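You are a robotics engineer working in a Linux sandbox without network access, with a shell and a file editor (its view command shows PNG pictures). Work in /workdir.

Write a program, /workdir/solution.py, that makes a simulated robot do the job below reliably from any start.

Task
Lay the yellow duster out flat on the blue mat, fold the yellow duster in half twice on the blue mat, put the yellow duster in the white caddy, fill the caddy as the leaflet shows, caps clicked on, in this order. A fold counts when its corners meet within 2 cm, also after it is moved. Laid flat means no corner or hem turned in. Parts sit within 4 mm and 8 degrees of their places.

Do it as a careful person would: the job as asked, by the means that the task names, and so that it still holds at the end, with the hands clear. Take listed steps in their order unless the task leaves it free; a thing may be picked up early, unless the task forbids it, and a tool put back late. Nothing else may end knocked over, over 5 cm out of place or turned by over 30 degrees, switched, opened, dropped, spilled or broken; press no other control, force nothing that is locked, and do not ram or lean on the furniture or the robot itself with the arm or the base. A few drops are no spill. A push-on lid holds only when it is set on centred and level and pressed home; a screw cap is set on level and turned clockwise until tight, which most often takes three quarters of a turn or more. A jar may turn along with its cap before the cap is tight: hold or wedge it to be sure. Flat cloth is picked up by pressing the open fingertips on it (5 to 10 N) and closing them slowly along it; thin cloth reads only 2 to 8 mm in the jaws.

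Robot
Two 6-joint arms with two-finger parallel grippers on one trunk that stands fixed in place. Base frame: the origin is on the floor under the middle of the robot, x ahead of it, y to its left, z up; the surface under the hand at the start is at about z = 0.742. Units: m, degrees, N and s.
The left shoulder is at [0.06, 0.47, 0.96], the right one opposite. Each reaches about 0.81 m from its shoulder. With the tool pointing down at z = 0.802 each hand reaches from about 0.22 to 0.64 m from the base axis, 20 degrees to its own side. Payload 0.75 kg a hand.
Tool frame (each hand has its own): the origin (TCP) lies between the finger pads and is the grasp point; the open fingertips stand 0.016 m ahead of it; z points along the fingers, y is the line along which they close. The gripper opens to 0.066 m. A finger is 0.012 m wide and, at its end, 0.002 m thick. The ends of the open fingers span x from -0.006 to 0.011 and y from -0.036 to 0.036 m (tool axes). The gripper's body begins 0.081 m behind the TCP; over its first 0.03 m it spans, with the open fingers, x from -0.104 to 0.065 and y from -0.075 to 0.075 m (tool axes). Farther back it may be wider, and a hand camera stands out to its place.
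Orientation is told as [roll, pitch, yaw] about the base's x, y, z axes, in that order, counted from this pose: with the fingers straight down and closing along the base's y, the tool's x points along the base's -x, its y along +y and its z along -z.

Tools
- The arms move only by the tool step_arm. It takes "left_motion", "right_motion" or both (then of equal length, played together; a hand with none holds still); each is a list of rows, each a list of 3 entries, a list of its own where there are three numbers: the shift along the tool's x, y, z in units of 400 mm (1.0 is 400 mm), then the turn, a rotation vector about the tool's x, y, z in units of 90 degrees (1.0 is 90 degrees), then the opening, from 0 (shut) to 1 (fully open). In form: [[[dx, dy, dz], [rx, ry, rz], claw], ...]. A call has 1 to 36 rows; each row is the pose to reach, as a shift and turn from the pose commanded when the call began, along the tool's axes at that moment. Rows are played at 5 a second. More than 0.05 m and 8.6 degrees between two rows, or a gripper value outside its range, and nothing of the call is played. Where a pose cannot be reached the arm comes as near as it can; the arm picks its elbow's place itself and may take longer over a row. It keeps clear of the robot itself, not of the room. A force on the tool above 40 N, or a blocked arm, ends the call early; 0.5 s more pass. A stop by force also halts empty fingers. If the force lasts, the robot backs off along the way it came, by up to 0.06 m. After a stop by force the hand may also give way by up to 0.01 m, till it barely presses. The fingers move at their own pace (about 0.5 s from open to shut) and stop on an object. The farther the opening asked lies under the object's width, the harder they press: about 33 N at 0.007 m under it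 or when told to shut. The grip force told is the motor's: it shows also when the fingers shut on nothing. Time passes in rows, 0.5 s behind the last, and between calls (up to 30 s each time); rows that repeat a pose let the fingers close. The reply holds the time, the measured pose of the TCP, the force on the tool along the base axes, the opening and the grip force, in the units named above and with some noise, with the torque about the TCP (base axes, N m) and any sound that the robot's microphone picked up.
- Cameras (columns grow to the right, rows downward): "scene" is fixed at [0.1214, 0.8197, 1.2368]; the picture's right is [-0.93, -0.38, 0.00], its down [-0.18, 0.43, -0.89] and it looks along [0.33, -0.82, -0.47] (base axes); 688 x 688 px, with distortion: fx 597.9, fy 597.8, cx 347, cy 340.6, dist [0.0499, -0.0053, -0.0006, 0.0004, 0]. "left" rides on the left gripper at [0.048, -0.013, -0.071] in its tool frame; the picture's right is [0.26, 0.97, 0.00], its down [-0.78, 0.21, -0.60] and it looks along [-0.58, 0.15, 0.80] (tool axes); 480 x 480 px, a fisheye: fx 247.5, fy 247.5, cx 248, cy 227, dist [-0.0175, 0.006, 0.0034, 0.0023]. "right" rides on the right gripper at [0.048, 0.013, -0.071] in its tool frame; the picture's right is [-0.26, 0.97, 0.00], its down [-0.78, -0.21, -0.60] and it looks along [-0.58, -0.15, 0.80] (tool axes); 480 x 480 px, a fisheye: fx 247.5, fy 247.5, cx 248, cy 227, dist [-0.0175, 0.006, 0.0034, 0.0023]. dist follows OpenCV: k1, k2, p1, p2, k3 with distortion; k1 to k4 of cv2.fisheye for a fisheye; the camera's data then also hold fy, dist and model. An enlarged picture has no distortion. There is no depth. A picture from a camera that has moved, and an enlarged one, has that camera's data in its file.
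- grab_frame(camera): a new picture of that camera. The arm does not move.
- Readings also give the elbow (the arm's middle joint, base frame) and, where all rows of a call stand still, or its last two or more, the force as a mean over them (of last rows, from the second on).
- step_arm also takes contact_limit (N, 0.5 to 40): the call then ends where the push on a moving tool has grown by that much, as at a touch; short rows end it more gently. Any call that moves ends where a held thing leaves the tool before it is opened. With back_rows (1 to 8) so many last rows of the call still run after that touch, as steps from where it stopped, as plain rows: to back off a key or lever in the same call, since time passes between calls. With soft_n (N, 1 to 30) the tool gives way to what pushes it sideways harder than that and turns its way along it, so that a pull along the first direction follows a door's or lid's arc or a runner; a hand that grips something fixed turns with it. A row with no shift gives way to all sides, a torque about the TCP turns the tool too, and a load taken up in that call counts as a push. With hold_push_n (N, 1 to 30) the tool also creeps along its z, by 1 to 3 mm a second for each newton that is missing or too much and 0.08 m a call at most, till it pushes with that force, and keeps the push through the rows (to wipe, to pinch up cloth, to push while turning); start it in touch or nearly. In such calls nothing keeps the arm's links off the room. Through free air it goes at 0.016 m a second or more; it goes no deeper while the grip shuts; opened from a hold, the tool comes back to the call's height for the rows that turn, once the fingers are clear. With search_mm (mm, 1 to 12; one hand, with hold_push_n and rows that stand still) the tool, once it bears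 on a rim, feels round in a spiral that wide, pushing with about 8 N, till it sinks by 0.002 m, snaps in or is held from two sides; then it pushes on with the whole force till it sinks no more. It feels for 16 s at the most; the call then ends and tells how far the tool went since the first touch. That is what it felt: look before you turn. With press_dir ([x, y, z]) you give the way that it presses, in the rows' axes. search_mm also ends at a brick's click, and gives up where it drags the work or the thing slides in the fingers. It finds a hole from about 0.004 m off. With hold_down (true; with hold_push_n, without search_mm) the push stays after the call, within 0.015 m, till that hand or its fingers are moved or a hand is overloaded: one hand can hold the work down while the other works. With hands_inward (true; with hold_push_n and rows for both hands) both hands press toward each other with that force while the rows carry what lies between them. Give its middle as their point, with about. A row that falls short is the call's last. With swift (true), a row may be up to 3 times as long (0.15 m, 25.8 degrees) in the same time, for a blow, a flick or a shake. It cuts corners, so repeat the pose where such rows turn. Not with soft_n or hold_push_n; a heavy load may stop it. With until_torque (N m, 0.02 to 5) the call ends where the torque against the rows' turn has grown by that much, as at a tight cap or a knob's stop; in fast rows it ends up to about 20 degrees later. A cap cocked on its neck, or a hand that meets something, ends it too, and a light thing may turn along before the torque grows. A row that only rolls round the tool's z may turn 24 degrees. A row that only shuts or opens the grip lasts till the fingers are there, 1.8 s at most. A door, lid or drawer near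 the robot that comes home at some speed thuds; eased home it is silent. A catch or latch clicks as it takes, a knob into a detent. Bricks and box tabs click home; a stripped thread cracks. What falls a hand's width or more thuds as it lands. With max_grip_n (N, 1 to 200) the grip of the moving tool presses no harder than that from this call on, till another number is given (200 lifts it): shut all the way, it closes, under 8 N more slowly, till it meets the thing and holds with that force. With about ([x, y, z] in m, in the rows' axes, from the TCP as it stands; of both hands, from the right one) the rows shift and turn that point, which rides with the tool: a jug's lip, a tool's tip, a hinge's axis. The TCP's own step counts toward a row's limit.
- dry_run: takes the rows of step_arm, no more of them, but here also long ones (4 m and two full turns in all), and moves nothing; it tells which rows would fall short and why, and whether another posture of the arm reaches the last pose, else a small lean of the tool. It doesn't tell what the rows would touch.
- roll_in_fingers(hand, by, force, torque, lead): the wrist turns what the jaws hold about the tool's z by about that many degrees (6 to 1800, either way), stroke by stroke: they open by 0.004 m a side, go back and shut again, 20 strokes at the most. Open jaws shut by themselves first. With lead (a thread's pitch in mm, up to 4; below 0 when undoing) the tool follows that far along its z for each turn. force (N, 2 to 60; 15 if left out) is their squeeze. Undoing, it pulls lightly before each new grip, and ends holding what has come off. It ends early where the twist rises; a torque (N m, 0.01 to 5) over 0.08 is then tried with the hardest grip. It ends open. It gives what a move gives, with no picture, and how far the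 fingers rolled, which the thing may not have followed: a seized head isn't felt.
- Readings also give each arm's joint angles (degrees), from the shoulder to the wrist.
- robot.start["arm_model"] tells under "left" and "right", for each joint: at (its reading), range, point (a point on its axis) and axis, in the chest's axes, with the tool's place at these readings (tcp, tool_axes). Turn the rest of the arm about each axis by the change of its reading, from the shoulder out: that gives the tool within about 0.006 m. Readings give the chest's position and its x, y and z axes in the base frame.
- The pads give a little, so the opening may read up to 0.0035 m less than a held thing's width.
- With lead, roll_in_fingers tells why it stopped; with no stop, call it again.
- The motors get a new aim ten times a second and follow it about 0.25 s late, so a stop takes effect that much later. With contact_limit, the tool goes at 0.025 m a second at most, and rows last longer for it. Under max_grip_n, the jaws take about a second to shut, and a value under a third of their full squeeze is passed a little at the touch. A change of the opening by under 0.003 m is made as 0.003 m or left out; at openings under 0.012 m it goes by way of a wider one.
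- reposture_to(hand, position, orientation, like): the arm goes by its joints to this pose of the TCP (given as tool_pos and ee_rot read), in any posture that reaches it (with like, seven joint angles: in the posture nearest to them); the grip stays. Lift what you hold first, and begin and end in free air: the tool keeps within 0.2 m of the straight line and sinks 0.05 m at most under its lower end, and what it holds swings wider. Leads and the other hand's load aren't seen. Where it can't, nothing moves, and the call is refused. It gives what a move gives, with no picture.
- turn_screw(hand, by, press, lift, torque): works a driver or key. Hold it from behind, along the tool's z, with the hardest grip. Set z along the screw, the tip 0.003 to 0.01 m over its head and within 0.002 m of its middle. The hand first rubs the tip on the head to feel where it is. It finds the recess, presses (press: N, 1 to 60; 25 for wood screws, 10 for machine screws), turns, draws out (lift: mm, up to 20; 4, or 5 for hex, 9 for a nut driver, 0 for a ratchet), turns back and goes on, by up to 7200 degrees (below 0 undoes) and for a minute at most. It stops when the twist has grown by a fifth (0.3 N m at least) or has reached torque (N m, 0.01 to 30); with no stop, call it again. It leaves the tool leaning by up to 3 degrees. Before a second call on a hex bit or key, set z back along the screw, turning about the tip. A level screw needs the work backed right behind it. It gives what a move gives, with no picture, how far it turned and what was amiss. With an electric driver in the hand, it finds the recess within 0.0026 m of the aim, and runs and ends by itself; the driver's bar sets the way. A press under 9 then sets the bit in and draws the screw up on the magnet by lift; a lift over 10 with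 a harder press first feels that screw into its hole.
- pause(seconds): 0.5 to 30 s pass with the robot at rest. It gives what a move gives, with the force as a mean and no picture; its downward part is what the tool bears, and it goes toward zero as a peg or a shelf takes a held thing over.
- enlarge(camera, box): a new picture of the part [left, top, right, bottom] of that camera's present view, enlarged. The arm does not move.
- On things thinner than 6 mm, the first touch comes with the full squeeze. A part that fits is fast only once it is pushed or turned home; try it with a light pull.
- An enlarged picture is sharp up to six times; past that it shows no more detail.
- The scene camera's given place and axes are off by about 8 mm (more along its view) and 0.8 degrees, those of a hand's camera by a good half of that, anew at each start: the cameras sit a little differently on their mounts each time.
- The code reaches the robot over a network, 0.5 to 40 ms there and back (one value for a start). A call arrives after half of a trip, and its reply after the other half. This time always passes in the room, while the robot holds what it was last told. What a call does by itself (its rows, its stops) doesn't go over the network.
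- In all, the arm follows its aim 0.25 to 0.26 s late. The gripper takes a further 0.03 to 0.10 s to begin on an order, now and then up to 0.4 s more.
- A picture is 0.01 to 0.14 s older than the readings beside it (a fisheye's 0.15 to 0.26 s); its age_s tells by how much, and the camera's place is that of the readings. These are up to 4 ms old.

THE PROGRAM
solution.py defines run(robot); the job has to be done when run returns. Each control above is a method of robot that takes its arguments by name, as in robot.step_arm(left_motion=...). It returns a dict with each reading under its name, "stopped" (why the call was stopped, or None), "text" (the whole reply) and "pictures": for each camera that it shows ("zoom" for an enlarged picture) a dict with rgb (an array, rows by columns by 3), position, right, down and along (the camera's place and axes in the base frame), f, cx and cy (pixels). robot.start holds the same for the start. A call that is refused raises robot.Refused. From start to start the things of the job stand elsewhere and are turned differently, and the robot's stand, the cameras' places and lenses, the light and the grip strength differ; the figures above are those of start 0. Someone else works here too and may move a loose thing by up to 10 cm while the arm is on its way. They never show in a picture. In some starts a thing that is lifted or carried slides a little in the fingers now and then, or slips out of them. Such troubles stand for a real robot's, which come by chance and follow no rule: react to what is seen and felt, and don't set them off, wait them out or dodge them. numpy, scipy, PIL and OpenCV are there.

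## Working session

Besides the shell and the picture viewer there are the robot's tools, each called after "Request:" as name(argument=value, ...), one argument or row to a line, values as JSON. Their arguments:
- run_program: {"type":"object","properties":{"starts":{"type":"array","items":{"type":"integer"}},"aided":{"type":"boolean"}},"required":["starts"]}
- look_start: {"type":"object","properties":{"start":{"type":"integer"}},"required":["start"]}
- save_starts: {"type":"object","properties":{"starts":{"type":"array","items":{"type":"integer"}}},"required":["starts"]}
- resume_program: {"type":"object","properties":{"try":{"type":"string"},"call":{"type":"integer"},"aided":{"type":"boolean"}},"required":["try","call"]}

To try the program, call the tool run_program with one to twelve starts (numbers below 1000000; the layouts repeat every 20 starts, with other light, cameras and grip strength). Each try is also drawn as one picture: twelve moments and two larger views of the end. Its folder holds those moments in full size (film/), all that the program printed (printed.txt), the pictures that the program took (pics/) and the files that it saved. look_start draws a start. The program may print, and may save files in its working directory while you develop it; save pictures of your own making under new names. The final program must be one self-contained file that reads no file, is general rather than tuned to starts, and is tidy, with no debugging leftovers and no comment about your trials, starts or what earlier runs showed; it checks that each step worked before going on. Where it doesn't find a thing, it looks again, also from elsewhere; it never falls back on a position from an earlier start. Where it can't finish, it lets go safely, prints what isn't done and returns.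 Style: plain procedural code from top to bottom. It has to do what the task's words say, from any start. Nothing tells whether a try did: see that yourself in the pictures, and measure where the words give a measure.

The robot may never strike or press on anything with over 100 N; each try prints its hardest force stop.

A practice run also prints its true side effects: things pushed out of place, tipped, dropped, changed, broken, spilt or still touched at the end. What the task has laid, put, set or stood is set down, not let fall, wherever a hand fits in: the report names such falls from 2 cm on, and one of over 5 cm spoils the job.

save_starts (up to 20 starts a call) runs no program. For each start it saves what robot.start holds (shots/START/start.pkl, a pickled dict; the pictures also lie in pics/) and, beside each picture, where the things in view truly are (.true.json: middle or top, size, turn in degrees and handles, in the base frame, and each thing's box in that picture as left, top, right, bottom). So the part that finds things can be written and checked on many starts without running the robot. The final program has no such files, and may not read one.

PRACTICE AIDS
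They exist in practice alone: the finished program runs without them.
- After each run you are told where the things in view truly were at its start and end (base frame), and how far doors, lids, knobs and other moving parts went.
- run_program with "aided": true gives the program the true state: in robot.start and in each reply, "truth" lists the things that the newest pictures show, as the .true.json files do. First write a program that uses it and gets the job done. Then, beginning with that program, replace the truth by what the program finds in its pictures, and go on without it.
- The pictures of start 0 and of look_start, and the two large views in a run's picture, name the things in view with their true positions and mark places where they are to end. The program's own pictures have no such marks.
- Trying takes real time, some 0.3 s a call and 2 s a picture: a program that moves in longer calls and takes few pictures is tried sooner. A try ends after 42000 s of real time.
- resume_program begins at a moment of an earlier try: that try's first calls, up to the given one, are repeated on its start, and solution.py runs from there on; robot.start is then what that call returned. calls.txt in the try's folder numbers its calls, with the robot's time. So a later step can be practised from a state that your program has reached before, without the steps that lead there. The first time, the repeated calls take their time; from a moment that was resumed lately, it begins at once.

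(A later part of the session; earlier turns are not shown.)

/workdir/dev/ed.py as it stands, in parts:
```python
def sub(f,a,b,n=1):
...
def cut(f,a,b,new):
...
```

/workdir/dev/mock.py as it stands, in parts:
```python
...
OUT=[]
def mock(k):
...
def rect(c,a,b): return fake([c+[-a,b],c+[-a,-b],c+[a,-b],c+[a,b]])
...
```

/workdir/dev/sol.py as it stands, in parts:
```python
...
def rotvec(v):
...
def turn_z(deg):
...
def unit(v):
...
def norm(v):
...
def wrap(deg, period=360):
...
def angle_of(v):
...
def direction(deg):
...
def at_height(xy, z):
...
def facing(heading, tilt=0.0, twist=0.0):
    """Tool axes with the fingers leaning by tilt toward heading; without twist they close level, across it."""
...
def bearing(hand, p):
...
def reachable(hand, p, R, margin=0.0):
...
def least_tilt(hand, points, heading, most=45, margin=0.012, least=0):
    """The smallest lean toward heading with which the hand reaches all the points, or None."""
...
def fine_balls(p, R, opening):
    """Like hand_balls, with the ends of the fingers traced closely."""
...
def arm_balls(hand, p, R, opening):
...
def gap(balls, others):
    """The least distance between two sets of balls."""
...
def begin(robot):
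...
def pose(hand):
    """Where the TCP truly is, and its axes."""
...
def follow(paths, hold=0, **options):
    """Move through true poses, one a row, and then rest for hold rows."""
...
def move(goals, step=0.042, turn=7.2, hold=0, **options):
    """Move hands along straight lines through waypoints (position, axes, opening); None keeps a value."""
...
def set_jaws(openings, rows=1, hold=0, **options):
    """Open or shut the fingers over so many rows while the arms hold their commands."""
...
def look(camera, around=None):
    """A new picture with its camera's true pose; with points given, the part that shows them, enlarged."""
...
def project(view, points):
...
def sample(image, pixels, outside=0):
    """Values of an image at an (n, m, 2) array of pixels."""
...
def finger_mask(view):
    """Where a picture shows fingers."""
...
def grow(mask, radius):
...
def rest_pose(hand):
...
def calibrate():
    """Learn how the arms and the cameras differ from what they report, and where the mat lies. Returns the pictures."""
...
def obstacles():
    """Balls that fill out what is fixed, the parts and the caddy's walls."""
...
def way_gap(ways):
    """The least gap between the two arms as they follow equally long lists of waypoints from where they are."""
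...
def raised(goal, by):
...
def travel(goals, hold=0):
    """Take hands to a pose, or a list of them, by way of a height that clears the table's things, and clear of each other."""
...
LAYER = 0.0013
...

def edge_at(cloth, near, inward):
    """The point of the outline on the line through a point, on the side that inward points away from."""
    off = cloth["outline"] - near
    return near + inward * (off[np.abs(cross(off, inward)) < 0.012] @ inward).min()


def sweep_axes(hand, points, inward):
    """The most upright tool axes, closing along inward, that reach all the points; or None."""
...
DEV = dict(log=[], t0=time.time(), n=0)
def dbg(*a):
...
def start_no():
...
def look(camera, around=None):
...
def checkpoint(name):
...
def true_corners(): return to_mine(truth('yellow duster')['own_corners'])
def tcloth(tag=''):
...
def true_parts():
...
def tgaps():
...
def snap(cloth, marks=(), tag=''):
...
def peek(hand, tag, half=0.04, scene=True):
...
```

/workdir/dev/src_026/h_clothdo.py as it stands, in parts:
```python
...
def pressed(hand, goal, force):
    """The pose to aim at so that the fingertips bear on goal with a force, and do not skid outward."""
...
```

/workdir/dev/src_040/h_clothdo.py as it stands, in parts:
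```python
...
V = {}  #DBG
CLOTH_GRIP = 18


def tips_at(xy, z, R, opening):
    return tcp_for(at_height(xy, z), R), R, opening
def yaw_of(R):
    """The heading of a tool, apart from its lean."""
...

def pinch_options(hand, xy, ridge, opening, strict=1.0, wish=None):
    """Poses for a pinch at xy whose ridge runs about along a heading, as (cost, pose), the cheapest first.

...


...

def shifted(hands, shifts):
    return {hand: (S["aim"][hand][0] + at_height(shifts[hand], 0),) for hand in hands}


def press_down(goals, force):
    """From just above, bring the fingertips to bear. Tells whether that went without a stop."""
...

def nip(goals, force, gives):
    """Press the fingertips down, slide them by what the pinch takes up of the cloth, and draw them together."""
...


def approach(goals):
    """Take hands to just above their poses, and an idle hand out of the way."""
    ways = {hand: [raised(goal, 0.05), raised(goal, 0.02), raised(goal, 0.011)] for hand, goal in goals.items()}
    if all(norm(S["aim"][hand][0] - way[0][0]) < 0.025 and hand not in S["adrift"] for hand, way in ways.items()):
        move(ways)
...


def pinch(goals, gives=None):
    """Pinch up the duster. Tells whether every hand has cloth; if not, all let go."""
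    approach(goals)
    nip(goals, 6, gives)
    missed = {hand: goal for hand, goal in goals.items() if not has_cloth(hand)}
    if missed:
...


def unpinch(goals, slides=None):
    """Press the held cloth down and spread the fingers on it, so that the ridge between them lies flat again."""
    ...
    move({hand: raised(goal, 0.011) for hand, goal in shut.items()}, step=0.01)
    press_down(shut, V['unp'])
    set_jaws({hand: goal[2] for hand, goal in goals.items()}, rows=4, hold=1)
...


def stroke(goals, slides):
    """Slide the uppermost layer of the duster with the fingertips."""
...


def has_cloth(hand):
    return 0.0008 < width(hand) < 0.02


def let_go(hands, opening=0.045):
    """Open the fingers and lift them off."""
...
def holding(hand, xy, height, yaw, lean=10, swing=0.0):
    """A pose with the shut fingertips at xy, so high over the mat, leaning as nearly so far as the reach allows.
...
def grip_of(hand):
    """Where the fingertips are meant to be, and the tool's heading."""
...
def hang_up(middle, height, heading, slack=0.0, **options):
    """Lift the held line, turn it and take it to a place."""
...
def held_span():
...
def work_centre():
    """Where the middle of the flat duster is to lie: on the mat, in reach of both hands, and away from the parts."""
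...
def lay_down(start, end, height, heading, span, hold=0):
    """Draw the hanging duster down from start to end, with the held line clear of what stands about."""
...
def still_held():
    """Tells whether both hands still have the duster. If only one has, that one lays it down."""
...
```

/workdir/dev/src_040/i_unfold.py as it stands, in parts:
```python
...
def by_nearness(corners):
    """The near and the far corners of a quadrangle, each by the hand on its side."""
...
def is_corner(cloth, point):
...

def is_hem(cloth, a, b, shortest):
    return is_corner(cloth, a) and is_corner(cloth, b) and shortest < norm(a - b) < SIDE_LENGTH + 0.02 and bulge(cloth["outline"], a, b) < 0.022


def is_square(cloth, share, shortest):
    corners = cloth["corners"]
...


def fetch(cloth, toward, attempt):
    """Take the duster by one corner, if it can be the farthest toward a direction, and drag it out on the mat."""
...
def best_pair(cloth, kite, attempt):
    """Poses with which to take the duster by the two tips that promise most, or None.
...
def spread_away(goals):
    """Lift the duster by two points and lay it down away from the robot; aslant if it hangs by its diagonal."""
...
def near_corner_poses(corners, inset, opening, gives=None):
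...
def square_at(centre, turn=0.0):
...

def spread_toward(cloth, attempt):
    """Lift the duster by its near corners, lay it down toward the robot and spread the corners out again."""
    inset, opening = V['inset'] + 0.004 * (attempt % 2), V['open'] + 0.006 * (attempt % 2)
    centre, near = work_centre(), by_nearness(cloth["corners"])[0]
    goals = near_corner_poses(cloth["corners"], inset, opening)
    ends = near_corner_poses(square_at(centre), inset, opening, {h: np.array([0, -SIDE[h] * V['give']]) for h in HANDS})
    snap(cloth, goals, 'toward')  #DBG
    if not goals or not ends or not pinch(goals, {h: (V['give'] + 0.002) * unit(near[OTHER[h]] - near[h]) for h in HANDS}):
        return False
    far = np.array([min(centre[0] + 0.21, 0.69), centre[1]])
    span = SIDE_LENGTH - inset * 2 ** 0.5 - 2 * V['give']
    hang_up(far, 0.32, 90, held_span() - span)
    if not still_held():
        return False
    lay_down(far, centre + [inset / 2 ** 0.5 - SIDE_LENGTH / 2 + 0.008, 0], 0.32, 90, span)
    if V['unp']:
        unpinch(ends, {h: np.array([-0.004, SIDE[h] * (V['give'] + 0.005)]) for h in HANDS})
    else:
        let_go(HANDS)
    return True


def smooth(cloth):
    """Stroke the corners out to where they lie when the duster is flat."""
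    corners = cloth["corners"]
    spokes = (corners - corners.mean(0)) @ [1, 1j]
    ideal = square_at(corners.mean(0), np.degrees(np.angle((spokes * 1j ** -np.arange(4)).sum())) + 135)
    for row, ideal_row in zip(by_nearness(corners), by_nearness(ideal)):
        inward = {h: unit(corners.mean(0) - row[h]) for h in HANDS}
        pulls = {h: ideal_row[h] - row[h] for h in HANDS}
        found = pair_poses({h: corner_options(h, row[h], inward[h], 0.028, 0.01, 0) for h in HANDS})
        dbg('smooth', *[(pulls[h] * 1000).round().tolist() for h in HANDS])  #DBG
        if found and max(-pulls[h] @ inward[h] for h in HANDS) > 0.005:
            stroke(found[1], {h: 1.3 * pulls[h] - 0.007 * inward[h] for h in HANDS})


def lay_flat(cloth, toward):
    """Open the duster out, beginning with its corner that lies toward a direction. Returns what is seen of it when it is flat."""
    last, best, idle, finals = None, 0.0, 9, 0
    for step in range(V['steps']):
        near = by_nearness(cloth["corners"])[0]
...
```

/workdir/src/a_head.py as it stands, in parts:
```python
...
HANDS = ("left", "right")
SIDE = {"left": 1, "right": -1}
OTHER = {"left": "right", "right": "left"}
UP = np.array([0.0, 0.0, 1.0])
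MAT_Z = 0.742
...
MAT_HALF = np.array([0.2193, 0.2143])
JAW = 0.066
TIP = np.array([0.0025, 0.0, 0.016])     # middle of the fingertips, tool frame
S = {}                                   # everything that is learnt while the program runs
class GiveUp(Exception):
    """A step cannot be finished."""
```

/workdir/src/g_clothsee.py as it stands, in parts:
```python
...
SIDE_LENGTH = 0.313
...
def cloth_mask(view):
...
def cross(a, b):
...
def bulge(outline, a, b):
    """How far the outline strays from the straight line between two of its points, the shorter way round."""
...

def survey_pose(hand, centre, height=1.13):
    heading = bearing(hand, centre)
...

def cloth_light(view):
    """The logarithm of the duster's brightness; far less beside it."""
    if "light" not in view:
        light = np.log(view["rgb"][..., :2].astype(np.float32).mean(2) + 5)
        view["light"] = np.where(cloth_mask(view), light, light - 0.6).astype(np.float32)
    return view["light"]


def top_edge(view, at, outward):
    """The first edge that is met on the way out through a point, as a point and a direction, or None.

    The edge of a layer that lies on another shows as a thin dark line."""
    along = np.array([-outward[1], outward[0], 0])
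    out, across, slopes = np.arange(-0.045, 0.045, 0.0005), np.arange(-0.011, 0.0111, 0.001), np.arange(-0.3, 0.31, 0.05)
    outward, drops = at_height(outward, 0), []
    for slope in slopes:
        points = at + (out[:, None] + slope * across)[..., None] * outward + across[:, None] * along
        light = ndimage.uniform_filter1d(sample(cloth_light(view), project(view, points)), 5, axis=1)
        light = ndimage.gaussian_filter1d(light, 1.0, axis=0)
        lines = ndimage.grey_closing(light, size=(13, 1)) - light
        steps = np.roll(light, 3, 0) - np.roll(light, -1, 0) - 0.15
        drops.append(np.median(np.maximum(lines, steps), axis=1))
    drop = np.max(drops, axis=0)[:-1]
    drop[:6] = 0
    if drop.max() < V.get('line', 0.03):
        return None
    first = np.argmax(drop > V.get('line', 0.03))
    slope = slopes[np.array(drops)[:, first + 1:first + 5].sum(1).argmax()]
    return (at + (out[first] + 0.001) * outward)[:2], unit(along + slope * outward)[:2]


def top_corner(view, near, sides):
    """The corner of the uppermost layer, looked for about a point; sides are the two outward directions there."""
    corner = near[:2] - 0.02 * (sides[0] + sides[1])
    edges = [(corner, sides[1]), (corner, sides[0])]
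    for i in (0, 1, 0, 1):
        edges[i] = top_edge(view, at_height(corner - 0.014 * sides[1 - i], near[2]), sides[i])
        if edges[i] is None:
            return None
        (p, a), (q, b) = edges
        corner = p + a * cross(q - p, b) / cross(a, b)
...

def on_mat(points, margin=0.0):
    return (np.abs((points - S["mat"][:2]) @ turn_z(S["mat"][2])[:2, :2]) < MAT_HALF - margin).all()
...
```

```bash
cd /workdir && cp -r src dev/src_040b && PYTHONPATH=dev python3 - <<'E'
from ed import *
h='src/h_clothdo.py'
cut(h,'def pinch_options','def shifted','''def pinch_options(hand, xy, ridge, opening, strict=1.0, wish=None, slides=()):
    """Poses for a pinch at xy whose ridge runs about along a heading, as (cost, pose), the cheapest first.

    The fingers catch best when they lean. They can also make the given slides from there."""
    options, room = [], obstacles()
    toward, ground = bearing(hand, xy), ground_at(xy)
    shifts = [np.zeros(3)] + [at_height(slide, 0) for slide in slides]
    for off in np.r_[-90:270:15, -7.5, 7.5, 172.5, 187.5]:
        heading = toward + wrap(ridge + off - toward)
        least = least_tilt(hand, [at_height(xy, ground + z) + shift for z in (0.01, 0.06) for shift in shifts], heading, margin=0.006)
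        for tilt in [] if least is None else sorted({max(least, tilt) for tilt in (0, 12, 18, 24, 27, 30, 36, 42)}):
            p, R, _ = goal = tips_at(xy, ground + 0.0055 * np.sin(np.radians(tilt)) - 0.001, facing(heading, tilt), opening)
            clear = min(gap(fine_balls(p + shift, R, opening), room) for shift in shifts + [0.04 * UP])
            if clear > 0.002 and all(reachable(hand, p + shift, R) for shift in shifts):
                cost = strict * (wrap(off, 180) / 25) ** 2 + ((tilt - 18) / (40 if tilt > 18 else 14)) ** 2 + 2 * max(0, 1 - clear / 0.025) ** 2
                options.append((cost + (wrap(heading - (toward if wish is None else wish)) / 90) ** 2, goal))
    return sorted(options, key=lambda option: option[0])


def corner_options(hand, at, inward, inset, opening, strict=1.0, wish=None, slides=()):
    """The fingers straddle the corner and fold it along its bisector, from which it springs flat again."""
    return pinch_options(hand, at + inset * inward, angle_of(inward), opening, strict, wish, slides)


def pair_poses(options):
    """The cheapest choice of an option for each hand that keeps the arms apart, as (cost, poses), or None."""
    if len(options) == 1:
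        return next(((cost, {hand: goal}) for hand in options for cost, goal in options[hand]), None)
    balls = {hand: [arm_balls(hand, *goal) for _, goal in options[hand][:60]] for hand in HANDS}
    pairs = sorted((options["left"][i][0] + options["right"][j][0], i, j)
                   for i in range(len(balls["left"])) for j in range(len(balls["right"])))
    for cost, i, j in pairs:
        if gap(balls["left"][i], balls["right"][j]) > 0.016:
            return cost, {"left": options["left"][i][1], "right": options["right"][j][1]}
    return None


def slid(goal, by):
    return goal[0] + at_height(by, 0), goal[1], goal[2]


''')
sub(h,'''    return {hand: (S["aim"][hand][0] + at_height(shifts[hand], 0),) for hand in hands}''','''    return {hand: slid(S["aim"][hand], shifts[hand]) for hand in hands}''')
sub(h,'''way[0][0]) < 0.025 and hand not in''','''way[0][0]) < 0.07 and hand not in''')
sub(h,'''    missed = {hand: goal for hand, goal in goals.items() if not has_cloth(hand)}''','''    missed = {hand: (*goal[:2], goal[2] + 0.008) for hand, goal in goals.items() if not has_cloth(hand)}''')
sub(h,'''def pinch(goals, gives=None):''','''def pinch(goals, gives=None, force=6):''')
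sub(h,'''    nip(goals, 6, gives)''','''    nip(goals, force, gives)''')
sub(h,"press_down(shut, V['unp'])","press_down(shut, 4)")
cut(h,'def stroke(goals','def has_cloth','''def at_most(vector, length):
    return vector * min(1.0, length / (norm(vector) + 1e-9))


def stroke(goals, slides):
    """From just above, slide the uppermost layer of the duster with the fingertips. Friction in the joints may lift them off on the way."""
    if not press_down(goals, V['s_force']):
        return
    left, touch = dict(slides), {hand: pose(hand)[0][2] for hand in goals}
    for most in (0.006, 0.012, 0.015, 0.015, 0.015):
        before = {hand: pose(hand)[0] for hand in goals if norm(left[hand]) > 0.0018}
        if not before or move({hand: raised(slid(S["aim"][hand], at_most(left[hand], most)), min(0.0, touch[hand] + 0.001 - p[2]))
                               for hand, p in before.items()}, step=0.006):
            break
        for hand, p in before.items():
            left[hand] = left[hand] - (pose(hand)[0] - p)[:2] * (pose(hand)[0][2] < touch[hand] + 0.003)
    dbg('stroked', *[(h[0], (slides[h] * 1000).round().tolist(), (left[h] * 1000).round().tolist(), round((touch[h] - goals[h][0][2]) * 1000), round((pose(h)[0][2] - touch[h]) * 1000)) for h in goals])  #DBG


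def lifted_off(goals, height):
    """The poses at a height straight over where the hands have got to."""
    return {hand: (at_height(pose(hand)[0], goal[0][2] + height), *goal[1:]) for hand, goal in goals.items()}


''')
sub(h,"CLOTH_GRIP = 18\n","CLOTH_GRIP = 18\nLAYER = 0.0013\nSTROKING = 0.01                          # how far the fingers are open for a stroke\n")

g='src/g_clothsee.py'
cut(g,'def cloth_light','def on_mat','''def cloth_light(view):
    """The logarithm of the duster's brightness, far less beside it; and where fingers are in the way."""
    if "light" not in view:
        light = np.log(view["rgb"][..., :2].astype(np.float32).mean(2) + 5)
        view["light"] = np.dstack([np.where(cloth_mask(view), light, light - 0.6), grow(finger_mask(view), 14)]).astype(np.float32)
    return view["light"]


def top_edge(view, at, outward):
    """The first edge that is met on the way out through a point, as a point and a direction, or None.

    The edge of a layer that lies on another shows as a thin dark line."""
    along = np.array([-outward[1], outward[0], 0])
    out, across, slopes = np.arange(-0.045, 0.045, 0.0005), np.arange(-0.011, 0.0111, 0.001), np.arange(-0.3, 0.31, 0.05)
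    outward, drops = at_height(outward, 0), []
    for slope in slopes:
        points = at + (out[:, None] + slope * across)[..., None] * outward + across[:, None] * along
        light, hidden = cv2.split(sample(cloth_light(view), project(view, points), 1))
        light = ndimage.gaussian_filter1d(ndimage.uniform_filter1d(light, 5, axis=1), 1.0, axis=0)
        lines = ndimage.grey_closing(light, size=(13, 1)) - light
        steps = np.roll(light, 3, 0) - np.roll(light, -1, 0) - 0.15
        drops.append(np.median(np.maximum(lines, steps) * (ndimage.maximum_filter(hidden, 7) < 0.5), axis=1))
    drop = np.max(drops, axis=0)[:-1]
    drop[:6] = 0
    if drop.max() < V.get('line', 0.03):
        return None
    first = np.argmax(drop > V.get('line', 0.03))
    slope = slopes[np.array(drops)[:, first + 1:first + 5].sum(1).argmax()]
    return (at + (out[first] + 0.001) * outward)[:2], unit(along + slope * outward)[:2]


def top_corner(view, near, sides):
    """The corner of the uppermost layer, looked for about a point; sides are the two outward directions there."""
    corner = near[:2] - 0.02 * (sides[0] + sides[1])
    edges = [(corner, sides[1]), (corner, sides[0])]
    for i in (0, 1, 0, 1):
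        edges[i] = top_edge(view, at_height(corner - 0.014 * sides[1 - i], near[2]), sides[i])
        if edges[i] is None:
            return None
        (p, a), (q, b) = edges
        corner = p + a * cross(q - p, b) / cross(a, b)
    return corner


def outer_corners(view, near, sides):
    """The corners of the duster's outline about a point that point out between two directions."""
    steps = np.arange(-0.06, 0.04, 0.0005)
    plan = near[:2] + steps[:, None, None] * sides[0] + steps[:, None] * sides[1]
    pixels = project(view, np.dstack([plan, np.full(plan.shape[:2], near[2])]))
    seen, hidden = sample(cloth_mask(view).astype(np.float32), pixels) > 0.5, sample(cloth_light(view), pixels, 1)[..., 1] > 0.5
    contours = cv2.findContours(seen.astype(np.uint8), cv2.RETR_EXTERNAL, cv2.CHAIN_APPROX_NONE)[0]
    if not contours:
        return []
    cells = max(contours, key=len)[:, 0]
    reach = ndimage.gaussian_filter1d(cells.sum(1).astype(float), 1, mode="wrap")
    peaks = signal.find_peaks(np.roll(reach, -reach.argmin()), prominence=4)[0] + reach.argmin()
    return [plan[row, column] for column, row in cells[peaks % len(cells)] if min(row, column) > 10 and not hidden[row, column]]


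''')

i='src/i_unfold.py'
sub(i,"bulge(cloth[\"outline\"], a, b) < 0.022","bulge(cloth[\"outline\"], a, b) < straight")
sub(i,"def is_hem(cloth, a, b, shortest):","def is_hem(cloth, a, b, shortest, straight=0.022):")
cut(i,'def is_square','def fetch','''def is_flat(cloth):
    corners = cloth["corners"]
    return cloth["share"] > 0.965 and all(is_hem(cloth, a, b, 0.299, 0.013) for a, b in zip(corners, np.roll(corners, 1, 0)))


def is_nearly_flat(cloth):
    corners = cloth["corners"]
    return cloth["share"] > 0.9 and all(norm(a - b) > 0.27 and bulge(cloth["outline"], a, b) < 0.026 for a, b in zip(corners, np.roll(corners, 1, 0)))


''')
cut(i,'def spread_toward',None,'''def spread_toward(cloth, attempt):
    """Lift the duster by its near corners, lay it down toward the robot and spread the corners out again."""
    inset, opening, give = 0.018 + 0.004 * (attempt % 2), V['open'] + 0.006 * (attempt % 2), 0.003
    centre, near = work_centre(), by_nearness(cloth["corners"])[0]
    goals = near_corner_poses(cloth["corners"], inset, opening)
    ends = near_corner_poses(square_at(centre), inset, opening, {h: np.array([0, -SIDE[h] * give]) for h in HANDS})
    snap(cloth, goals, 'toward')  #DBG
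    if not goals or not ends or not pinch(goals, {h: (give + 0.002) * unit(near[OTHER[h]] - near[h]) for h in HANDS}):
        return False
    far = np.array([min(centre[0] + 0.21, 0.69), centre[1]])
    span = SIDE_LENGTH - inset * 2 ** 0.5 - 2 * give
    hang_up(far, 0.32, 90, held_span() - span)
    if not still_held():
        return False
    lay_down(far, centre + [inset / 2 ** 0.5 - SIDE_LENGTH / 2 + 0.008, 0], 0.32, 90, span)
    unpinch(ends, {h: np.array([-0.004, SIDE[h] * (give + 0.005)]) for h in HANDS})
    return True


def iron(points, inward, pulls):
    """Skim out over two points of the hem, to knock flat what stands up there, and on the way pull them out."""
    found = pair_poses({h: corner_options(h, points[h], inward[h], 0.028, STROKING, 0, None, [0.03 * inward[h], pulls[h] - 0.026 * inward[h]]) for h in HANDS})
    dbg('iron', bool(found), *[(pulls[h] * 1000).round().tolist() for h in HANDS])  #DBG
    if found:
        goals = {h: raised(goal, 0.002) for h, goal in found[1].items()}
        approach({h: slid(goal, 0.03 * inward[h]) for h, goal in goals.items()})
        move({h: [raised(slid(goal, 0.025 * inward[h]), V['skim']), raised(goal, V['skim'])] for h, goal in goals.items()}, step=0.012)
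        stroke(goals, pulls)
        move({h: [goal, slid(goal, -0.026 * inward[h]), raised(slid(goal, -0.026 * inward[h]), 0.04)]
              for h, goal in lifted_off(goals, V['skim']).items()}, step=0.012)


def smooth(cloth):
    """Stroke the corners, and the sides if they are drawn in, out to where they lie when the duster is flat."""
    corners, centre = cloth["corners"], cloth["corners"].mean(0)
    ideal = square_at(centre, np.degrees(np.angle(((corners - centre) @ [1, 1j] * 1j ** -np.arange(4)).sum())) + 135)
    (near, far), (ideal_near, ideal_far) = by_nearness(corners), by_nearness(ideal)
    across = {h: unit(ideal_near[OTHER[h]] - ideal_near[h]) for h in HANDS}
    waist = {h: edge_at(cloth, centre, across[h]) for h in HANDS}
    lack = SIDE_LENGTH - norm(waist["left"] - waist["right"])
    if lack > 0.012:
        iron(waist, across, {h: -(lack / 2 + 0.003) * across[h] for h in HANDS})
    for row, ideal_row in ((near, ideal_near), (far, ideal_far)):
        inward = {h: unit(centre - row[h]) for h in HANDS}
        iron(row, inward, {h: at_most(ideal_row[h] - row[h] - V['taut'] * inward[h], 0.03) for h in HANDS})


def lay_flat(cloth, toward):
    """Open the duster out, beginning with its corner that lies toward a direction. Returns what is seen of it when it is flat."""
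    last, best, idle, spreads, smoothings = None, 0.0, 0 if cloth["share"] > 0.45 else 9, 0, 0
    for step in range(V['steps']):
        near, whole = by_nearness(cloth["corners"])[0], on_mat(cloth["corners"])
        best, idle = (cloth["share"], 0) if last and cloth["share"] > best + 0.08 else (best, idle + (last != "smoothed"))
        dbg('STEP', step, last, round(cloth['share'], 3), (norm(cloth['corners'] - np.roll(cloth['corners'], 1, 0)) * 1000).round().tolist(), [int(is_corner(cloth, c)) for c in cloth['corners']], tgaps()); tcloth('step')  #DBG
        if last == "smoothed" and whole and is_flat(cloth):
            return cloth
        if smoothings < (2 if cloth["share"] < 0.95 else 3) and whole and is_nearly_flat(cloth):
            snap(cloth, {}, 'smooth')  #DBG
            smooth(cloth)
            last, smoothings = "smoothed", smoothings + 1
        elif idle > 5 or not on_mat(cloth["centre"], 0.06):
            last, best, smoothings = "kite" if fetch(cloth, toward, step) else None, 0.0, 0
            toward = direction(180 + 40 * (step % 3 - 1)) if last else toward
        elif last != "missed" and (cloth["share"] > 0.88 and norm(near["left"] - near["right"]) > 0.28
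                                   or cloth["share"] > 0.72 and is_hem(cloth, near["left"], near["right"], 0.285 if last == "laid" else 0.295)):
            last, spreads, smoothings = "spread" if spread_toward(cloth, spreads) else "missed", spreads + 1, 0
        else:
            goals = best_pair(cloth, last == "kite", idle)
            snap(cloth, goals, 'pair')  #DBG
            last, idle, smoothings = ("laid", idle, 0) if goals and spread_away(goals) else (last, idle + 1, 0)
        cloth = find_cloth(work_centre() if last else cloth["centre"])
    raise GiveUp("the duster does not lie flat")
''')
sub(g,'def survey_pose','''def edge_at(cloth, near, inward):
    """The point of the outline on the line through a point, on the side that inward points away from."""
    off = cloth["outline"] - near
    return near + inward * (off[np.abs(cross(off, inward)) < 0.012] @ inward).min()


def survey_pose''')
E
cat > src/j_fold.py <<'E'


# ---------------------------------------------------------------- folding the duster and putting it away

LAYING = ((0.08, 0.145), (0.35, 0.10), (0.6, 0.055), (0.8, 0.03), (1, 0.02))      # share of the way, and the fingertips' height there


def tipped(R, toward, by):
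    """Tool axes swung so that the fingers point more toward a direction of the plan."""
    return rotvec(np.radians(by) * np.cross(at_height(toward, 0), UP)) @ R


def pointing(hand, xy, height, R, toward, wish):
    """A pose with the shut fingertips at xy, swung toward a direction as nearly by the wished angle, and sideways as little, as reach and room allow."""
    room, side = obstacles(), direction(angle_of(toward) + 90)
    swings = [(by, aside) for by in np.arange(-50, 51, 2.5) for aside in np.arange(-40, 41, 2.5)]
    for by, aside in sorted(swings, key=lambda swing: (swing[0] - wish) ** 2 + 2 * swing[1] ** 2):
        goal = tips_at(xy, MAT_Z + height, tipped(tipped(R, side, aside), toward, by), 0.0)
        if reachable(hand, *goal[:2], 0.004):
            body = fine_balls(*goal[:2], 0.012)
            if gap(body, room) > 0.005 and (body[:, 2] - body[:, 3])[body[:, 3] > 0].min() > MAT_Z + 0.004:
                return goal
    dbg('unreached', hand, np.round(xy, 3), height)  #DBG
    return holding(hand, xy, height, yaw_of(R))


def far_hand():
    """The hand that takes the far side of the strip for the second fold."""
    return "right" if S["mat"][1] < 0.035 else "left"


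def fold_over(start, end, heading, slack):
    """Lift the held line, so that the cloth falls in half, and lay it down along a way."""
    (left, _), (right, _) = grip_of("left"), grip_of("right")
    middle, back, half = (left + right) / 2, unit(start - end), (norm(left - right) - slack) / 2 * direction(heading)
    axes = {h: turn_z(wrap(heading - angle_of(left - right))) @ S["aim"][h][1] for h in HANDS}
    marks = [(middle, 0.1), (middle, 0.175), ((middle + start) / 2, 0.18), (start, 0.18)] + [(start + t * (end - start), h) for t, h in LAYING]
    inner = min(HANDS, key=lambda h: SIDE[h] * half[0])
    for _ in range(4):
        ways = {h: [pointing(h, xy + SIDE[h] * half, height, axes[h], back, 5) for xy, height in marks] for h in HANDS}
        if way_gap(ways) > 0.012:
            break
        axes[inner] = tipped(axes[inner], -SIDE[inner] * half, 4)
    move({h: way[:4] for h, way in ways.items()}, step=0.03, hold=2)
    peek('left', 'hang', 0.14)  #DBG
    if not still_held():
        return False
    move({h: way[4:] for h, way in ways.items()}, step=0.025, hold=1)
    peek('left', 'down', 0.14)  #DBG
    let_go(HANDS)
    return True


def first_fold(cloth):
    """Lift the duster by the middles of its sides and lay it down away from the robot, the lower half a little longer."""
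    near, far = by_nearness(cloth["corners"])
    middles = {h: far[h] + (near[h] - far[h]) * 9 / 16 for h in HANDS}
    across = unit(middles["left"] - middles["right"])
    middles = {h: edge_at(cloth, middles[h], -SIDE[h] * across) for h in HANDS}
    found = pair_poses({h: pinch_options(h, middles[h] - SIDE[h] * 0.013 * across, angle_of(across), 0.044, 20, -SIDE[h] * 90) for h in HANDS})
    snap(cloth, found and found[1], 'flat')  #DBG
    if not found or not pinch(found[1]):
        return False
    end = np.array([max(S["mat"][0] - MAT_HALF[0] + 0.025, 0.305) + 0.155, S["mat"][1] + np.clip(SIDE[far_hand()] * 0.06 - S["mat"][1], -0.03, 0.04)])
    return fold_over(end - [0.22, 0], end, 90, 0.002)


def loose_corner(cloth, side):
    """The near corner, on a side, of the rectangle round the folded duster, and the two outward directions there."""
    near, far = by_nearness(cloth["box"])
    return near[side], np.array([unit(near[side] - far[side]), unit(near[side] - near[OTHER[side]])])


def read_corner(hand, corner, sides, layers):
    """Look at the loose corners from close by. Returns that of the uppermost layer or None, and those that stand out under it."""
    view = look(hand, box_round(corner - 0.016 * sides.sum(0), 0.055))
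    at = at_height(corner, ground_at(corner - 0.03 * sides.sum(0)) + layers * LAYER + 0.002)
    top = top_corner(view, at, sides)
    lower = [point for point in outer_corners(view, at - layers * LAYER / 2 * UP, sides) if top is None or norm(point - top) > 0.007]
    DEV['log'][-1]['view'].update(tag='ply%d' % layers, at=at, sides=sides, top=top, lower=lower)  #DBG
    dbg('read', hand[0], top is not None and (top * 1000).round().tolist(), [(p * 1000).round().tolist() for p in lower])  #DBG
    return top, lower


def even_out(corners, layers, aside):
    """Stroke loose corners of the uppermost layer onto those below, which are uncovered first if need be.

    Returns for each hand the corners that were seen below, or None if the layer has not come to lie on them."""
    inward = {hand: -unit(sides.sum(0)) for hand, (_, sides) in corners.items()}
    found = pair_poses({h: corner_options(h, corners[h][0], inward[h], 0.026, STROKING, 3, angle_of(inward[h]), [0.03 * inward[h]]) for h in corners})
    if not found:
        return None
    hovers = {hand: raised((*goal[:2], JAW), 0.06) for hand, goal in found[1].items()}
    travel({hand: hovers.get(hand, rest_pose(hand)) for hand in HANDS}, hold=1)
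    below, open_hands = {}, list(corners)
    for attempt in range(6):
        goals, slides = {}, {}
        for hand in list(open_hands):
            top, lower = read_corner(hand, *corners[hand], layers)
            lower = sorted(lower, key=lambda point: point @ inward[hand])[:layers - 1]
            if top is None:
                continue
            if lower and (hand not in below or len(lower) >= len(below[hand])):
                below[hand] = np.array(lower)
            slide = below[hand].mean(0) + aside - top if hand in below else 0.02 * inward[hand]
            if norm(slide) < 0.0045 + 0.0007 * attempt:
                open_hands.remove(hand)
            else:
                p, R, _ = found[1][hand]
                goals[hand], slides[hand] = tips_at(top + V['s_in'] * inward[hand], (p + R @ TIP)[2] + layers * LAYER, R, STROKING), at_most(slide, 0.04)
        tcloth('even%d' % attempt)  #DBG
        if not open_hands or attempt == 5:
            break
        if goals:
            move({hand: [raised(goal, 0.035), raised(goal, 0.012)] for hand, goal in goals.items()}, step=0.025)
            stroke(goals, slides)
            move({hand: [goal, hovers[hand]] for hand, goal in lifted_off(goals, 0.025).items()}, step=0.025, hold=1)
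    if V['pat'] and layers == 4 and not open_hands:  #DBG
        p, R, _ = found[1][hand]  #DBG
        goal = tips_at(top + 0.01 * inward[hand], (p + R @ TIP)[2] + layers * LAYER, R, 0.0)  #DBG
        move({hand: [raised(goal, 0.035), raised(goal, 0.02)]}, step=0.025)  #DBG
        press_down({hand: goal}, 5)  #DBG
        move({hand: [lifted_off({hand: goal}, 0.025)[hand], hovers[hand]]}, step=0.025, hold=1)  #DBG
        read_corner(hand, *corners[hand], layers); tcloth('patted')  #DBG
    return None if open_hands else below


def hem_at(view, near, inward):
    """Where the duster begins, on the line through a point, and how far its lower layer lies bare there."""
    line = near + np.arange(-0.03, 0.03, 0.0005)[:, None] * inward
    seen = sample(cloth_mask(view).astype(np.float32), project(view, np.c_[line, np.full(len(line), MAT_Z + 0.001)])[None])[0]
    hem = line[np.argmax(seen > 0.5)]
    edge = top_edge(view, at_height(hem + 0.005 * inward, MAT_Z + 0.004), -inward)
    DEV['log'][-1]['view'].update(tag='hem', at=at_height(hem, MAT_Z), sides=np.array([-inward, direction(angle_of(inward) + 90)]), top=edge and edge[0], lower=[hem])  #DBG
    return hem, 0.0 if edge is None else (edge[0] - hem) @ inward


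def second_fold(cloth, hem):
    """Lift the strip by its middle and lay it down toward the caddy.

    At the open side the upper hem is pushed back, so that the fingertips pinch the lower one, which takes it along."""
    far, outer, inner = by_nearness(cloth["corners"])[1], far_hand(), OTHER[far_hand()]
    inward = -loose_corner(cloth, "left")[1][0]
    hem, crease = edge_at(cloth, hem, inward), edge_at(cloth, (far["left"] + far["right"]) / 2, -inward)

    def poses():
        leaning = [option for option in pinch_options(inner, hem + V['n_in'] * inward, angle_of(inward), 0.044, 20, angle_of(inward))
                   if -option[1][1][2, 2] < np.cos(np.radians(26))]
        found = pair_poses({inner: leaning, outer: pinch_options(outer, crease - 0.003 * inward, angle_of(inward), 0.044, 20, angle_of(inward))})
        return found and found[1]

    goals = poses()
    snap(cloth, goals, 'strip')  #DBG
    if not goals:
        return False
    travel({inner: raised(goals[inner], 0.05), outer: raised(slid(goals[outer], [0.01, SIDE[outer] * 0.17]), 0.13)}, hold=1)
    for attempt in range(3):
        hem, bare = hem_at(look(inner, box_round(hem + 0.01 * inward, 0.045)), hem, inward)
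        dbg('hem', hem.round(4), crease.round(4), 'bare', round(bare * 1000))  #DBG
        goals = poses() or goals
        if bare > V['bare'] or attempt == 2:
            break
        pushing = {inner: raised(slid(goals[inner], (max(0.0, bare) + 0.017 - V['n_in']) * inward), 2 * LAYER)}
        approach(pushing)
        stroke(pushing, {inner: (V['bare'] + 0.004 - max(0.0, bare)) * inward})
        move({inner: [lifted_off(pushing, 0.02)[inner], raised(goals[inner], 0.05)]}, step=0.025, hold=1)
    move({outer: [raised(slid(goals[outer], [0.01, SIDE[outer] * 0.06]), 0.05), raised(goals[outer], 0.04)]})
    if not pinch(goals, force=7):
        return False
    peek(inner, 'lifted', 0.059)  #DBG
    x = (grip_of("left")[0] + grip_of("right")[0])[0] / 2
    end = np.array([x, max(S["mat"][1] - MAT_HALF[1] + 0.035, -0.1) if outer == "right" else 0.0])
    reach = np.sqrt(0.72 ** 2 - (grip_of("right")[0][0] - S["shoulder"]["right"][0]) ** 2) + S["shoulder"]["right"][1]
    return fold_over(np.array([x, min(end[1] + 0.23, reach)]), end, 90 + SIDE[inner] * 90, V['slack2'])


def sweep_axes(hand, points, inward):
    """The most upright tool axes, closing along inward, that reach all the points; or None."""
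    for skew in (0, 7.5, 15, 22.5):
        heading = bearing(hand, points[0]) + wrap(angle_of(inward) + 90 - bearing(hand, points[0]), 180)
        heading += skew * np.sign(wrap(bearing(hand, points[0]) - heading))
        tilt = least_tilt(hand, points, heading, 45, 0.006, 7.5) or least_tilt(hand, points, heading, 45, 0.006)
        if tilt is not None:
            return facing(heading, tilt)
    return None


def sweep_up(hand, edge, inward, R, depth):
    """Pin all four layers with one fingertip, and with the other sweep their edge up against it. Tells whether they are held."""
    pin, thick = edge + depth * inward, 4 * LAYER
    along = R[:2, 1] * np.sign(R[:2, 1] @ inward)

    def bearing_pose(opening):
        roll = np.degrees(np.arcsin(thick / max(opening, 3.5 * thick)))
        height = ground_at(edge) + 0.0055 * np.sqrt(1 - R[2, 2] ** 2) - 0.001 + min(thick, opening / 3.5) / 2
        return tips_at(pin - along * max(opening, 0.006) / 2, height, tipped(R, along, roll), opening)

    first = bearing_pose(depth + 0.008)
    approach({hand: first})
    if not press_down({hand: first}, 8):
        return False
    follow({hand: [pressed(hand, bearing_pose(opening), 8) for opening in np.linspace(first[2], 0.006, 7)[1:]]}, max_grip_n=CLOTH_GRIP)
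    set_jaws({hand: 0.0}, hold=1, max_grip_n=CLOTH_GRIP)
    move({hand: tips_at(pin + 0.004 * inward, MAT_Z + 0.03, R, 0.0)}, step=0.015, hold=1)
    peek(hand, 'swept')  #DBG
    return has_cloth(hand)


def put_away(cloth, depth):
    """Take the folded duster up by its right side and draw it over the caddy's wall into the tray."""
    near, far = by_nearness(cloth["box"])
    centre, inward = cloth["box"].mean(0), unit(near["left"] - near["right"])
    edge = edge_at(cloth, centre, inward)
    pin, R = edge + depth * inward, sweep_axes("right", [at_height(edge + 0.01 * inward, MAT_Z + z) for z in (0.01, 0.05)], inward)
    snap(cloth, [edge], 'packet')  #DBG
    if R is None or not sweep_up("right", edge, inward, R, depth):
        let_go(["right"])
        return False
    back = direction(S["caddy"][2] + 90)
    R, last = turn_z(wrap(angle_of(back) - angle_of(inward))) @ R, S["caddy"][:2] + ((pin - centre) @ inward - 0.004) * back
    marks = [(pin - 0.04 * inward, 0.05), (last + 0.17 * back, 0.07), (last + 0.07 * back, 0.07), (last + 0.012 * back, 0.045), (last, 0.02)]
    way = [pointing("right", xy, height, R, back, 0) for xy, height in marks if (pin - xy) @ back > 0.03]
    move({"right": way}, step=0.02)
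    peek('right', 'in', 0.14)  #DBG
    held = has_cloth("right")
    let_go(["right"], 0.03)
    return held
E
cat > dev/e15.py <<'E'
def sizes(cloth):
    near, far = by_nearness(cloth['box']); return [round(norm(near['left'] - far['left']) * 1000), round(norm(near['left'] - near['right']) * 1000), round(cloth['share'], 3)]

def one_round(cloth, toward, r):
    cloth = lay_flat(cloth, toward); checkpoint('flat%d' % r); tcloth('FLAT')
    C = true_corners(); o = np.argsort(C[:, 0])
    T = sorted(o[:2], key=lambda i: -C[i, 1]); B = sorted(o[2:], key=lambda i: -C[i, 1])
    dbg('ORDER', [int(i) for i in (T[1], B[1], B[0], T[0])])
    ok = first_fold(cloth); cloth = find_cloth(work_centre()); tcloth('FOLD1'); dbg('SIZE1', ok, sizes(cloth)); snap(cloth, (), 'fold1')
    if not ok or cloth['share'] > 0.64 or sizes(cloth)[0] > 215 or sizes(cloth)[1] > 350: return cloth, direction(180)
    below = even_out({h: loose_corner(cloth, h) for h in HANDS}, 2, np.array([0, -V['bias']]))
    cloth = find_cloth(work_centre()); tcloth('ALIGNED'); dbg('SIZEA', below is not None, sizes(cloth)); checkpoint('al%d' % r)
    if below is None: snap(cloth, (), 'uneven'); return cloth, direction(180)
    ok = second_fold(cloth, (below['left'][0] + below['right'][0]) / 2); cloth = find_cloth(work_centre()); tcloth('FOLD2'); dbg('SIZE2', ok, sizes(cloth)); checkpoint('f2%d' % r)
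    snap(cloth, (), 'fold2')
    if not ok or cloth['share'] > 0.35 or max(sizes(cloth)) > 195: return cloth, direction(135)
    below = even_out({'left': loose_corner(cloth, 'left')}, 4, 0)
    cloth = find_cloth(cloth['centre']); tcloth('EVEN2'); dbg('SIZEE', below is not None, sizes(cloth)); checkpoint('ev%d' % r)
    for attempt in range(2):
        ok = put_away(cloth, V['depth'] + 0.008 * attempt)
        cloth = find_cloth(S['caddy'][:2] if ok else cloth['centre'], 0.2)
        if ok: break
    tcloth('TRAY'); dbg('SIZET', ok, sizes(cloth), ((cloth['box'].mean(0) - S['caddy'][:2]) * 1000).round()); snap(cloth, (), 'tray'); checkpoint('tray%d' % r)
    if ok and max(sizes(cloth)) < 195:
        below = even_out({'right': loose_corner(cloth, 'left')}, 4, 0); tcloth('END'); dbg('EVENT', below is not None)
    return cloth, direction(135)

def body(robot):
    k = start_no() // 20 % 12
    V.update(steps=16, open=0.032, skim=0.004, taut=0.004, s_in=0.022, peek=1, bare=0.014, slack2=-0.003)
    begin(robot); views = calibrate(); heap = describe_cloth(views); true_parts()
    cloth, toward = find_cloth(heap['centre']), unit([1, -0.35])
    for r in range(9):
        j = k + r
        V.update(s_force=[3.5, 5.5][j % 2], bias=[0, 0.006][j // 2 % 2], n_in=[0.009, 0.012][j // 3 % 2], pat=j % 3 > 0, depth=[0.03, 0.04][(j + j // 4) % 2])
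        V['bare'] = V['n_in'] + 0.005
        dbg('ROUND', r, {n: V[n] for n in ('s_force', 'bias', 'n_in', 'pat', 'depth')})
        cloth, toward = one_round(cloth, toward, r)
        if S['reply']['t'] > 520: break
E
cat > dev/m16.py <<'E'
import sys; sys.path.insert(0,'/workdir/dev')
from mock import *
V.update(steps=16, open=0.032, skim=0.004, taut=0.004, s_in=0.022, peek=1, bare=0.014, slack2=-0.003,s_force=5,bias=0,n_in=.009,pat=1,depth=.03)
def R(c,a,b): r=rect(c,a,b); r['box']=r['corners']; return r
for n,k in enumerate(map(int,sys.argv[1:])):
    mock(k); m=S['mat'][:2]; print('LAYOUT',k,m); c=work_centre(); sq=R(c,.155,.155)
    sol.peek=lambda h,tag,*a: None; sol.look=lambda *a:None; DEV['log']=[dict(view={})]
    od=sol.dbg; sol.dbg=lambda *a: OUT.append(str(a[:3])) if a[0] in('unreached',) or a[0]=='iron' and not a[1] else od(*a)
    step('smooth',lambda:smooth(R(c,.148,.148)) or 1)
    step('fold1',first_fold,sq); e=(grip_of('left')[0]+grip_of('right')[0])/2
    st=R(e-[.075,0],.086,.156); cnt={}
    def rc(hand,corner,sides,layers):
        cnt[hand]=cnt.get(hand,0)+1; return (corner-(.03*sides[0] if cnt[hand]%3==1 else 0)), [corner]
    sol.read_corner=rc
    step('even',even_out,{h:loose_corner(st,h) for h in HANDS},2,0)
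    st=R(e-[.082,0],.079,.156); hs=[0,.02]; sol.hem_at=lambda v,near,i:(near,hs.pop(0))
    step('fold2',second_fold,st,e-[.16,0]); e=(grip_of('left')[0]+grip_of('right')[0])/2; print('    end',e.round(3))
    pk=R(e+[0,.07],.078,.078); cnt.clear()
    step('even2',even_out,{'left':loose_corner(pk,'left')},4,0)
    step('away',put_away,pk,.03); cnt.clear()
    step('even3',even_out,{'right':loose_corner(R(S['caddy'][:2],.078,.078),'left')},4,0)
    step('refetch',fetch,R(S['caddy'][:2],.078,.078),direction(135),0)
E
python3 build.py dev/e15.py && python3 dev/m16.py 0 1 2 3 8 17 && python3 dev/ply1.py | head -30
```

```text
LAYOUT 0 [0.466 0.01 ]
  smooth True t 27 cpu 2.3 arms 37 room 24 | 
  fold1 True t 14 cpu 0.7 arms 52 room 20 | [('l', 18, -90), ('r', 18, 90)]
  even True t 10 cpu 0.8 arms 52 room 16 | 
  fold2 True t 23 cpu 2.8 arms 9 room 22 | [('l', 27, 0), ('r', 12, 0)]
    end [ 0.374 -0.101]
  even2 True t 15 cpu 0.6 arms 39 room 49 | 
  away True t 14 cpu 0.2 arms 52 room 16 | 
  even3 True t 15 cpu 0.6 arms 52 room 1 | 
  refetch True t 20 cpu 0.6 arms 52 room 6 | [('r', 30, 136)]
LAYOUT 1 [0.566 0.11 ]
  smooth True t 18 cpu 2.4 arms 68 room 7 | ('iron', False, [11.0, 11.0])
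  fold1 True t 15 cpu 0.8 arms 114 room 13 | [('l', 18, -90), ('r', 18, 90)]
  even True t 10 cpu 0.8 arms 125 room 15 | 
  fold2 True t 23 cpu 1.0 arms 18 room 60 | [('l', 18, 0), ('r', 42, 7)]
    end [ 0.436 -0.   ]
  even2 True t 14 cpu 0.4 arms 32 room 84 | 
  away True t 14 cpu 0.1 arms 128 room 16 | 
  even3 True t 16 cpu 0.4 arms 128 room -1 | 
  refetch True t 19 cpu 0.4 arms 128 room 5 | [('r', 30, 136)] | short right [ 0.673 -0.008] 0.02 0.005 | short right [0.673 0.012] 0.02 0.015 | short right [0.673 0.032] 0.02 0.03 | short right [0.673 0.052] 0.02 0.04 | short right [0.386 0.212] 0.44 0.065 | short right [0.63  0.076] 0.05 0.01 | short right [0.673 0.052] 0.022 0.04
LAYOUT 2 [0.466 0.11 ]
  smooth True t 28 cpu 2.0 arms 47 room 16 | 
  fold1 True t 15 cpu 0.6 arms 102 room 19 | [('l', 18, -90), ('r', 18, 90)]
  even True t 10 cpu 0.7 arms 104 room 15 | 
  fold2 True t 23 cpu 1.9 arms 11 room 20 | [('l', 12, 0), ('r', 27, 0)]
    end [ 0.373 -0.001]
  even2 True t 14 cpu 0.4 arms 27 room 49 | 
  away True t 14 cpu 0.1 arms 104 room 16 | 
  even3 True t 15 cpu 0.4 arms 104 room 0 | 
  refetch True t 19 cpu 0.4 arms 104 room 5 | [('r', 30, 136)] | short right [0.3   0.235] 0.44 0.05
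LAYOUT 3 [ 0.566 -0.04 ]
  smooth True t 17 cpu 1.7 arms 50 room 21 | ('iron', False, [11.0, 11.0])
  fold1 True t 15 cpu 0.6 arms 112 room 19 | [('l', 18, -90), ('r', 18, 90)]
  even True t 10 cpu 0.7 arms 120 room 24 | 
  fold2 True t 23 cpu 1.1 arms 11 room 72 | [('l', 36, 0), ('r', 15, 0)]
    end [ 0.438 -0.1  ]
  even2 True t 15 cpu 0.4 arms 34 room 97 | 
  away True t 15 cpu 0.1 arms 122 room 16 | 
  even3 True t 15 cpu 0.4 arms 122 room -0 | 
  refetch True t 20 cpu 0.4 arms 122 room 6 | [('r', 30, 136)]
LAYOUT 8 [ 0.466 -0.09 ]
  smooth True t 27 cpu 2.0 arms 57 room 20 | 
  fold1 True t 15 cpu 0.6 arms 107 room 9 | [('l', 18, -90), ('r', 18, 90)]
  even True t 10 cpu 0.9 arms 112 room 58 | 
  fold2 True t 23 cpu 1.9 arms 11 room 22 | [('l', 27, 0), ('r', 12, 0)]
    end [ 0.374 -0.101]
  even2 True t 14 cpu 0.7 arms 16 room 49 | 
  away True t 15 cpu 0.2 arms 112 room 16 | 
  even3 True t 15 cpu 0.4 arms 112 room 1 | 
  refetch True t 20 cpu 0.5 arms 112 room 6 | [('r', 30, 136)]
LAYOUT 17 [ 0.516 -0.04 ]
  smooth True t 27 cpu 2.6 arms 40 room 20 | 
  fold1 True t 15 cpu 1.0 arms 85 room 20 | [('l', 18, -90), ('r', 18, 90)]
  even True t 10 cpu 0.8 arms 85 room 24 | 
  fold2 True t 23 cpu 2.5 arms 9 room 29 | [('l', 36, 0), ('r', 18, 0)]
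    end [ 0.389 -0.101]
  even2 True t 15 cpu 0.5 arms 20 room 59 | 
  away True t 15 cpu 0.1 arms 85 room 16 | 
  even3 True t 15 cpu 0.4 arms 85 room 0 | 
  refetch True t 20 cpu 0.4 arms 85 room 6 | [('r', 30, 136)]
4341 143 [ 2.1 -2.3] [[-4.0, -17.0], [1.0, -1.0]] 0.08
4341 144 [-2.6 -0.8] [[-1.0, -0.0], [29.0, -13.0]] 0.07
4341 153 [ 2.9 -0.2] [[0.0, -0.0]] 0.07
4341 154 [-5.   0.9] [[-1.0, -1.0]] 0.07
4341 191 [ 1.5 -1.1] [[-21.0, -25.0], [-1.0, 0.0]] 0.07
4383 130 [ 4.7 -1.3] [[1.0, -2.0]] 0.06
4383 131 [34.1 -9.2] [[1.0, 2.0], [31.0, -9.0]] 0.06
4383 139 [ 2.3 -1.7] [[2.0, -2.0]] 0.06
4383 140 [-2.6  2.6] [[0.0, 3.0]] 0.06
4383 173 [ 7.4 12.2] [[1.0, 13.0]] 0.07
4446 124 [ 1.5 -3.6] [[-1.0, -2.0]] 0.06
4446 125 [1.5 2. ] [[0.0, 2.0]] 0.06
4446 134 [ 1.3 -0.1] [[-1.0, -2.0]] 0.07
4446 135 [0.9 1.3] [[0.0, 2.0]] 0.07
4446 144 [0.7 1. ] [[-0.0, -2.0]] 0.07
4446 145 [1.5 2.9] [[1.0, 2.0]] 0.07
4446 154 [ 0.3 -0. ] [[-0.0, -3.0]] 0.07
4446 155 [0.4 2.4] [[0.0, 2.0]] 0.07
4446 188 [-19.8  26.9] [[-4.0, -0.0]] 0.07
4557 202 [ 1.  -1.1] [[-8.0, -14.0], [-0.0, 1.0]] 0.06
4557 203 [ 25.7 -13.1] [[1.0, 0.0], [28.0, -12.0]] 0.06
4557 212 [1.8 2.1] [[-1.0, -0.0]] 0.06
4557 213 [-2.9  0.3] [[1.0, 1.0]] 0.06
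4557 221 [1.6 0.8] [[-1.0, 0.0]] 0.07
4557 222 [-2.2  0.2] [[2.0, -1.0]] 0.07
4557 231 [2.5 0.2] [[-1.0, -0.0]] 0.07
4557 232 [-0.5  0.4] [[0.0, 0.0]] 0.07
4557 273 [-10.2   9.8] [[-11.0, 10.0]] 0.07
```

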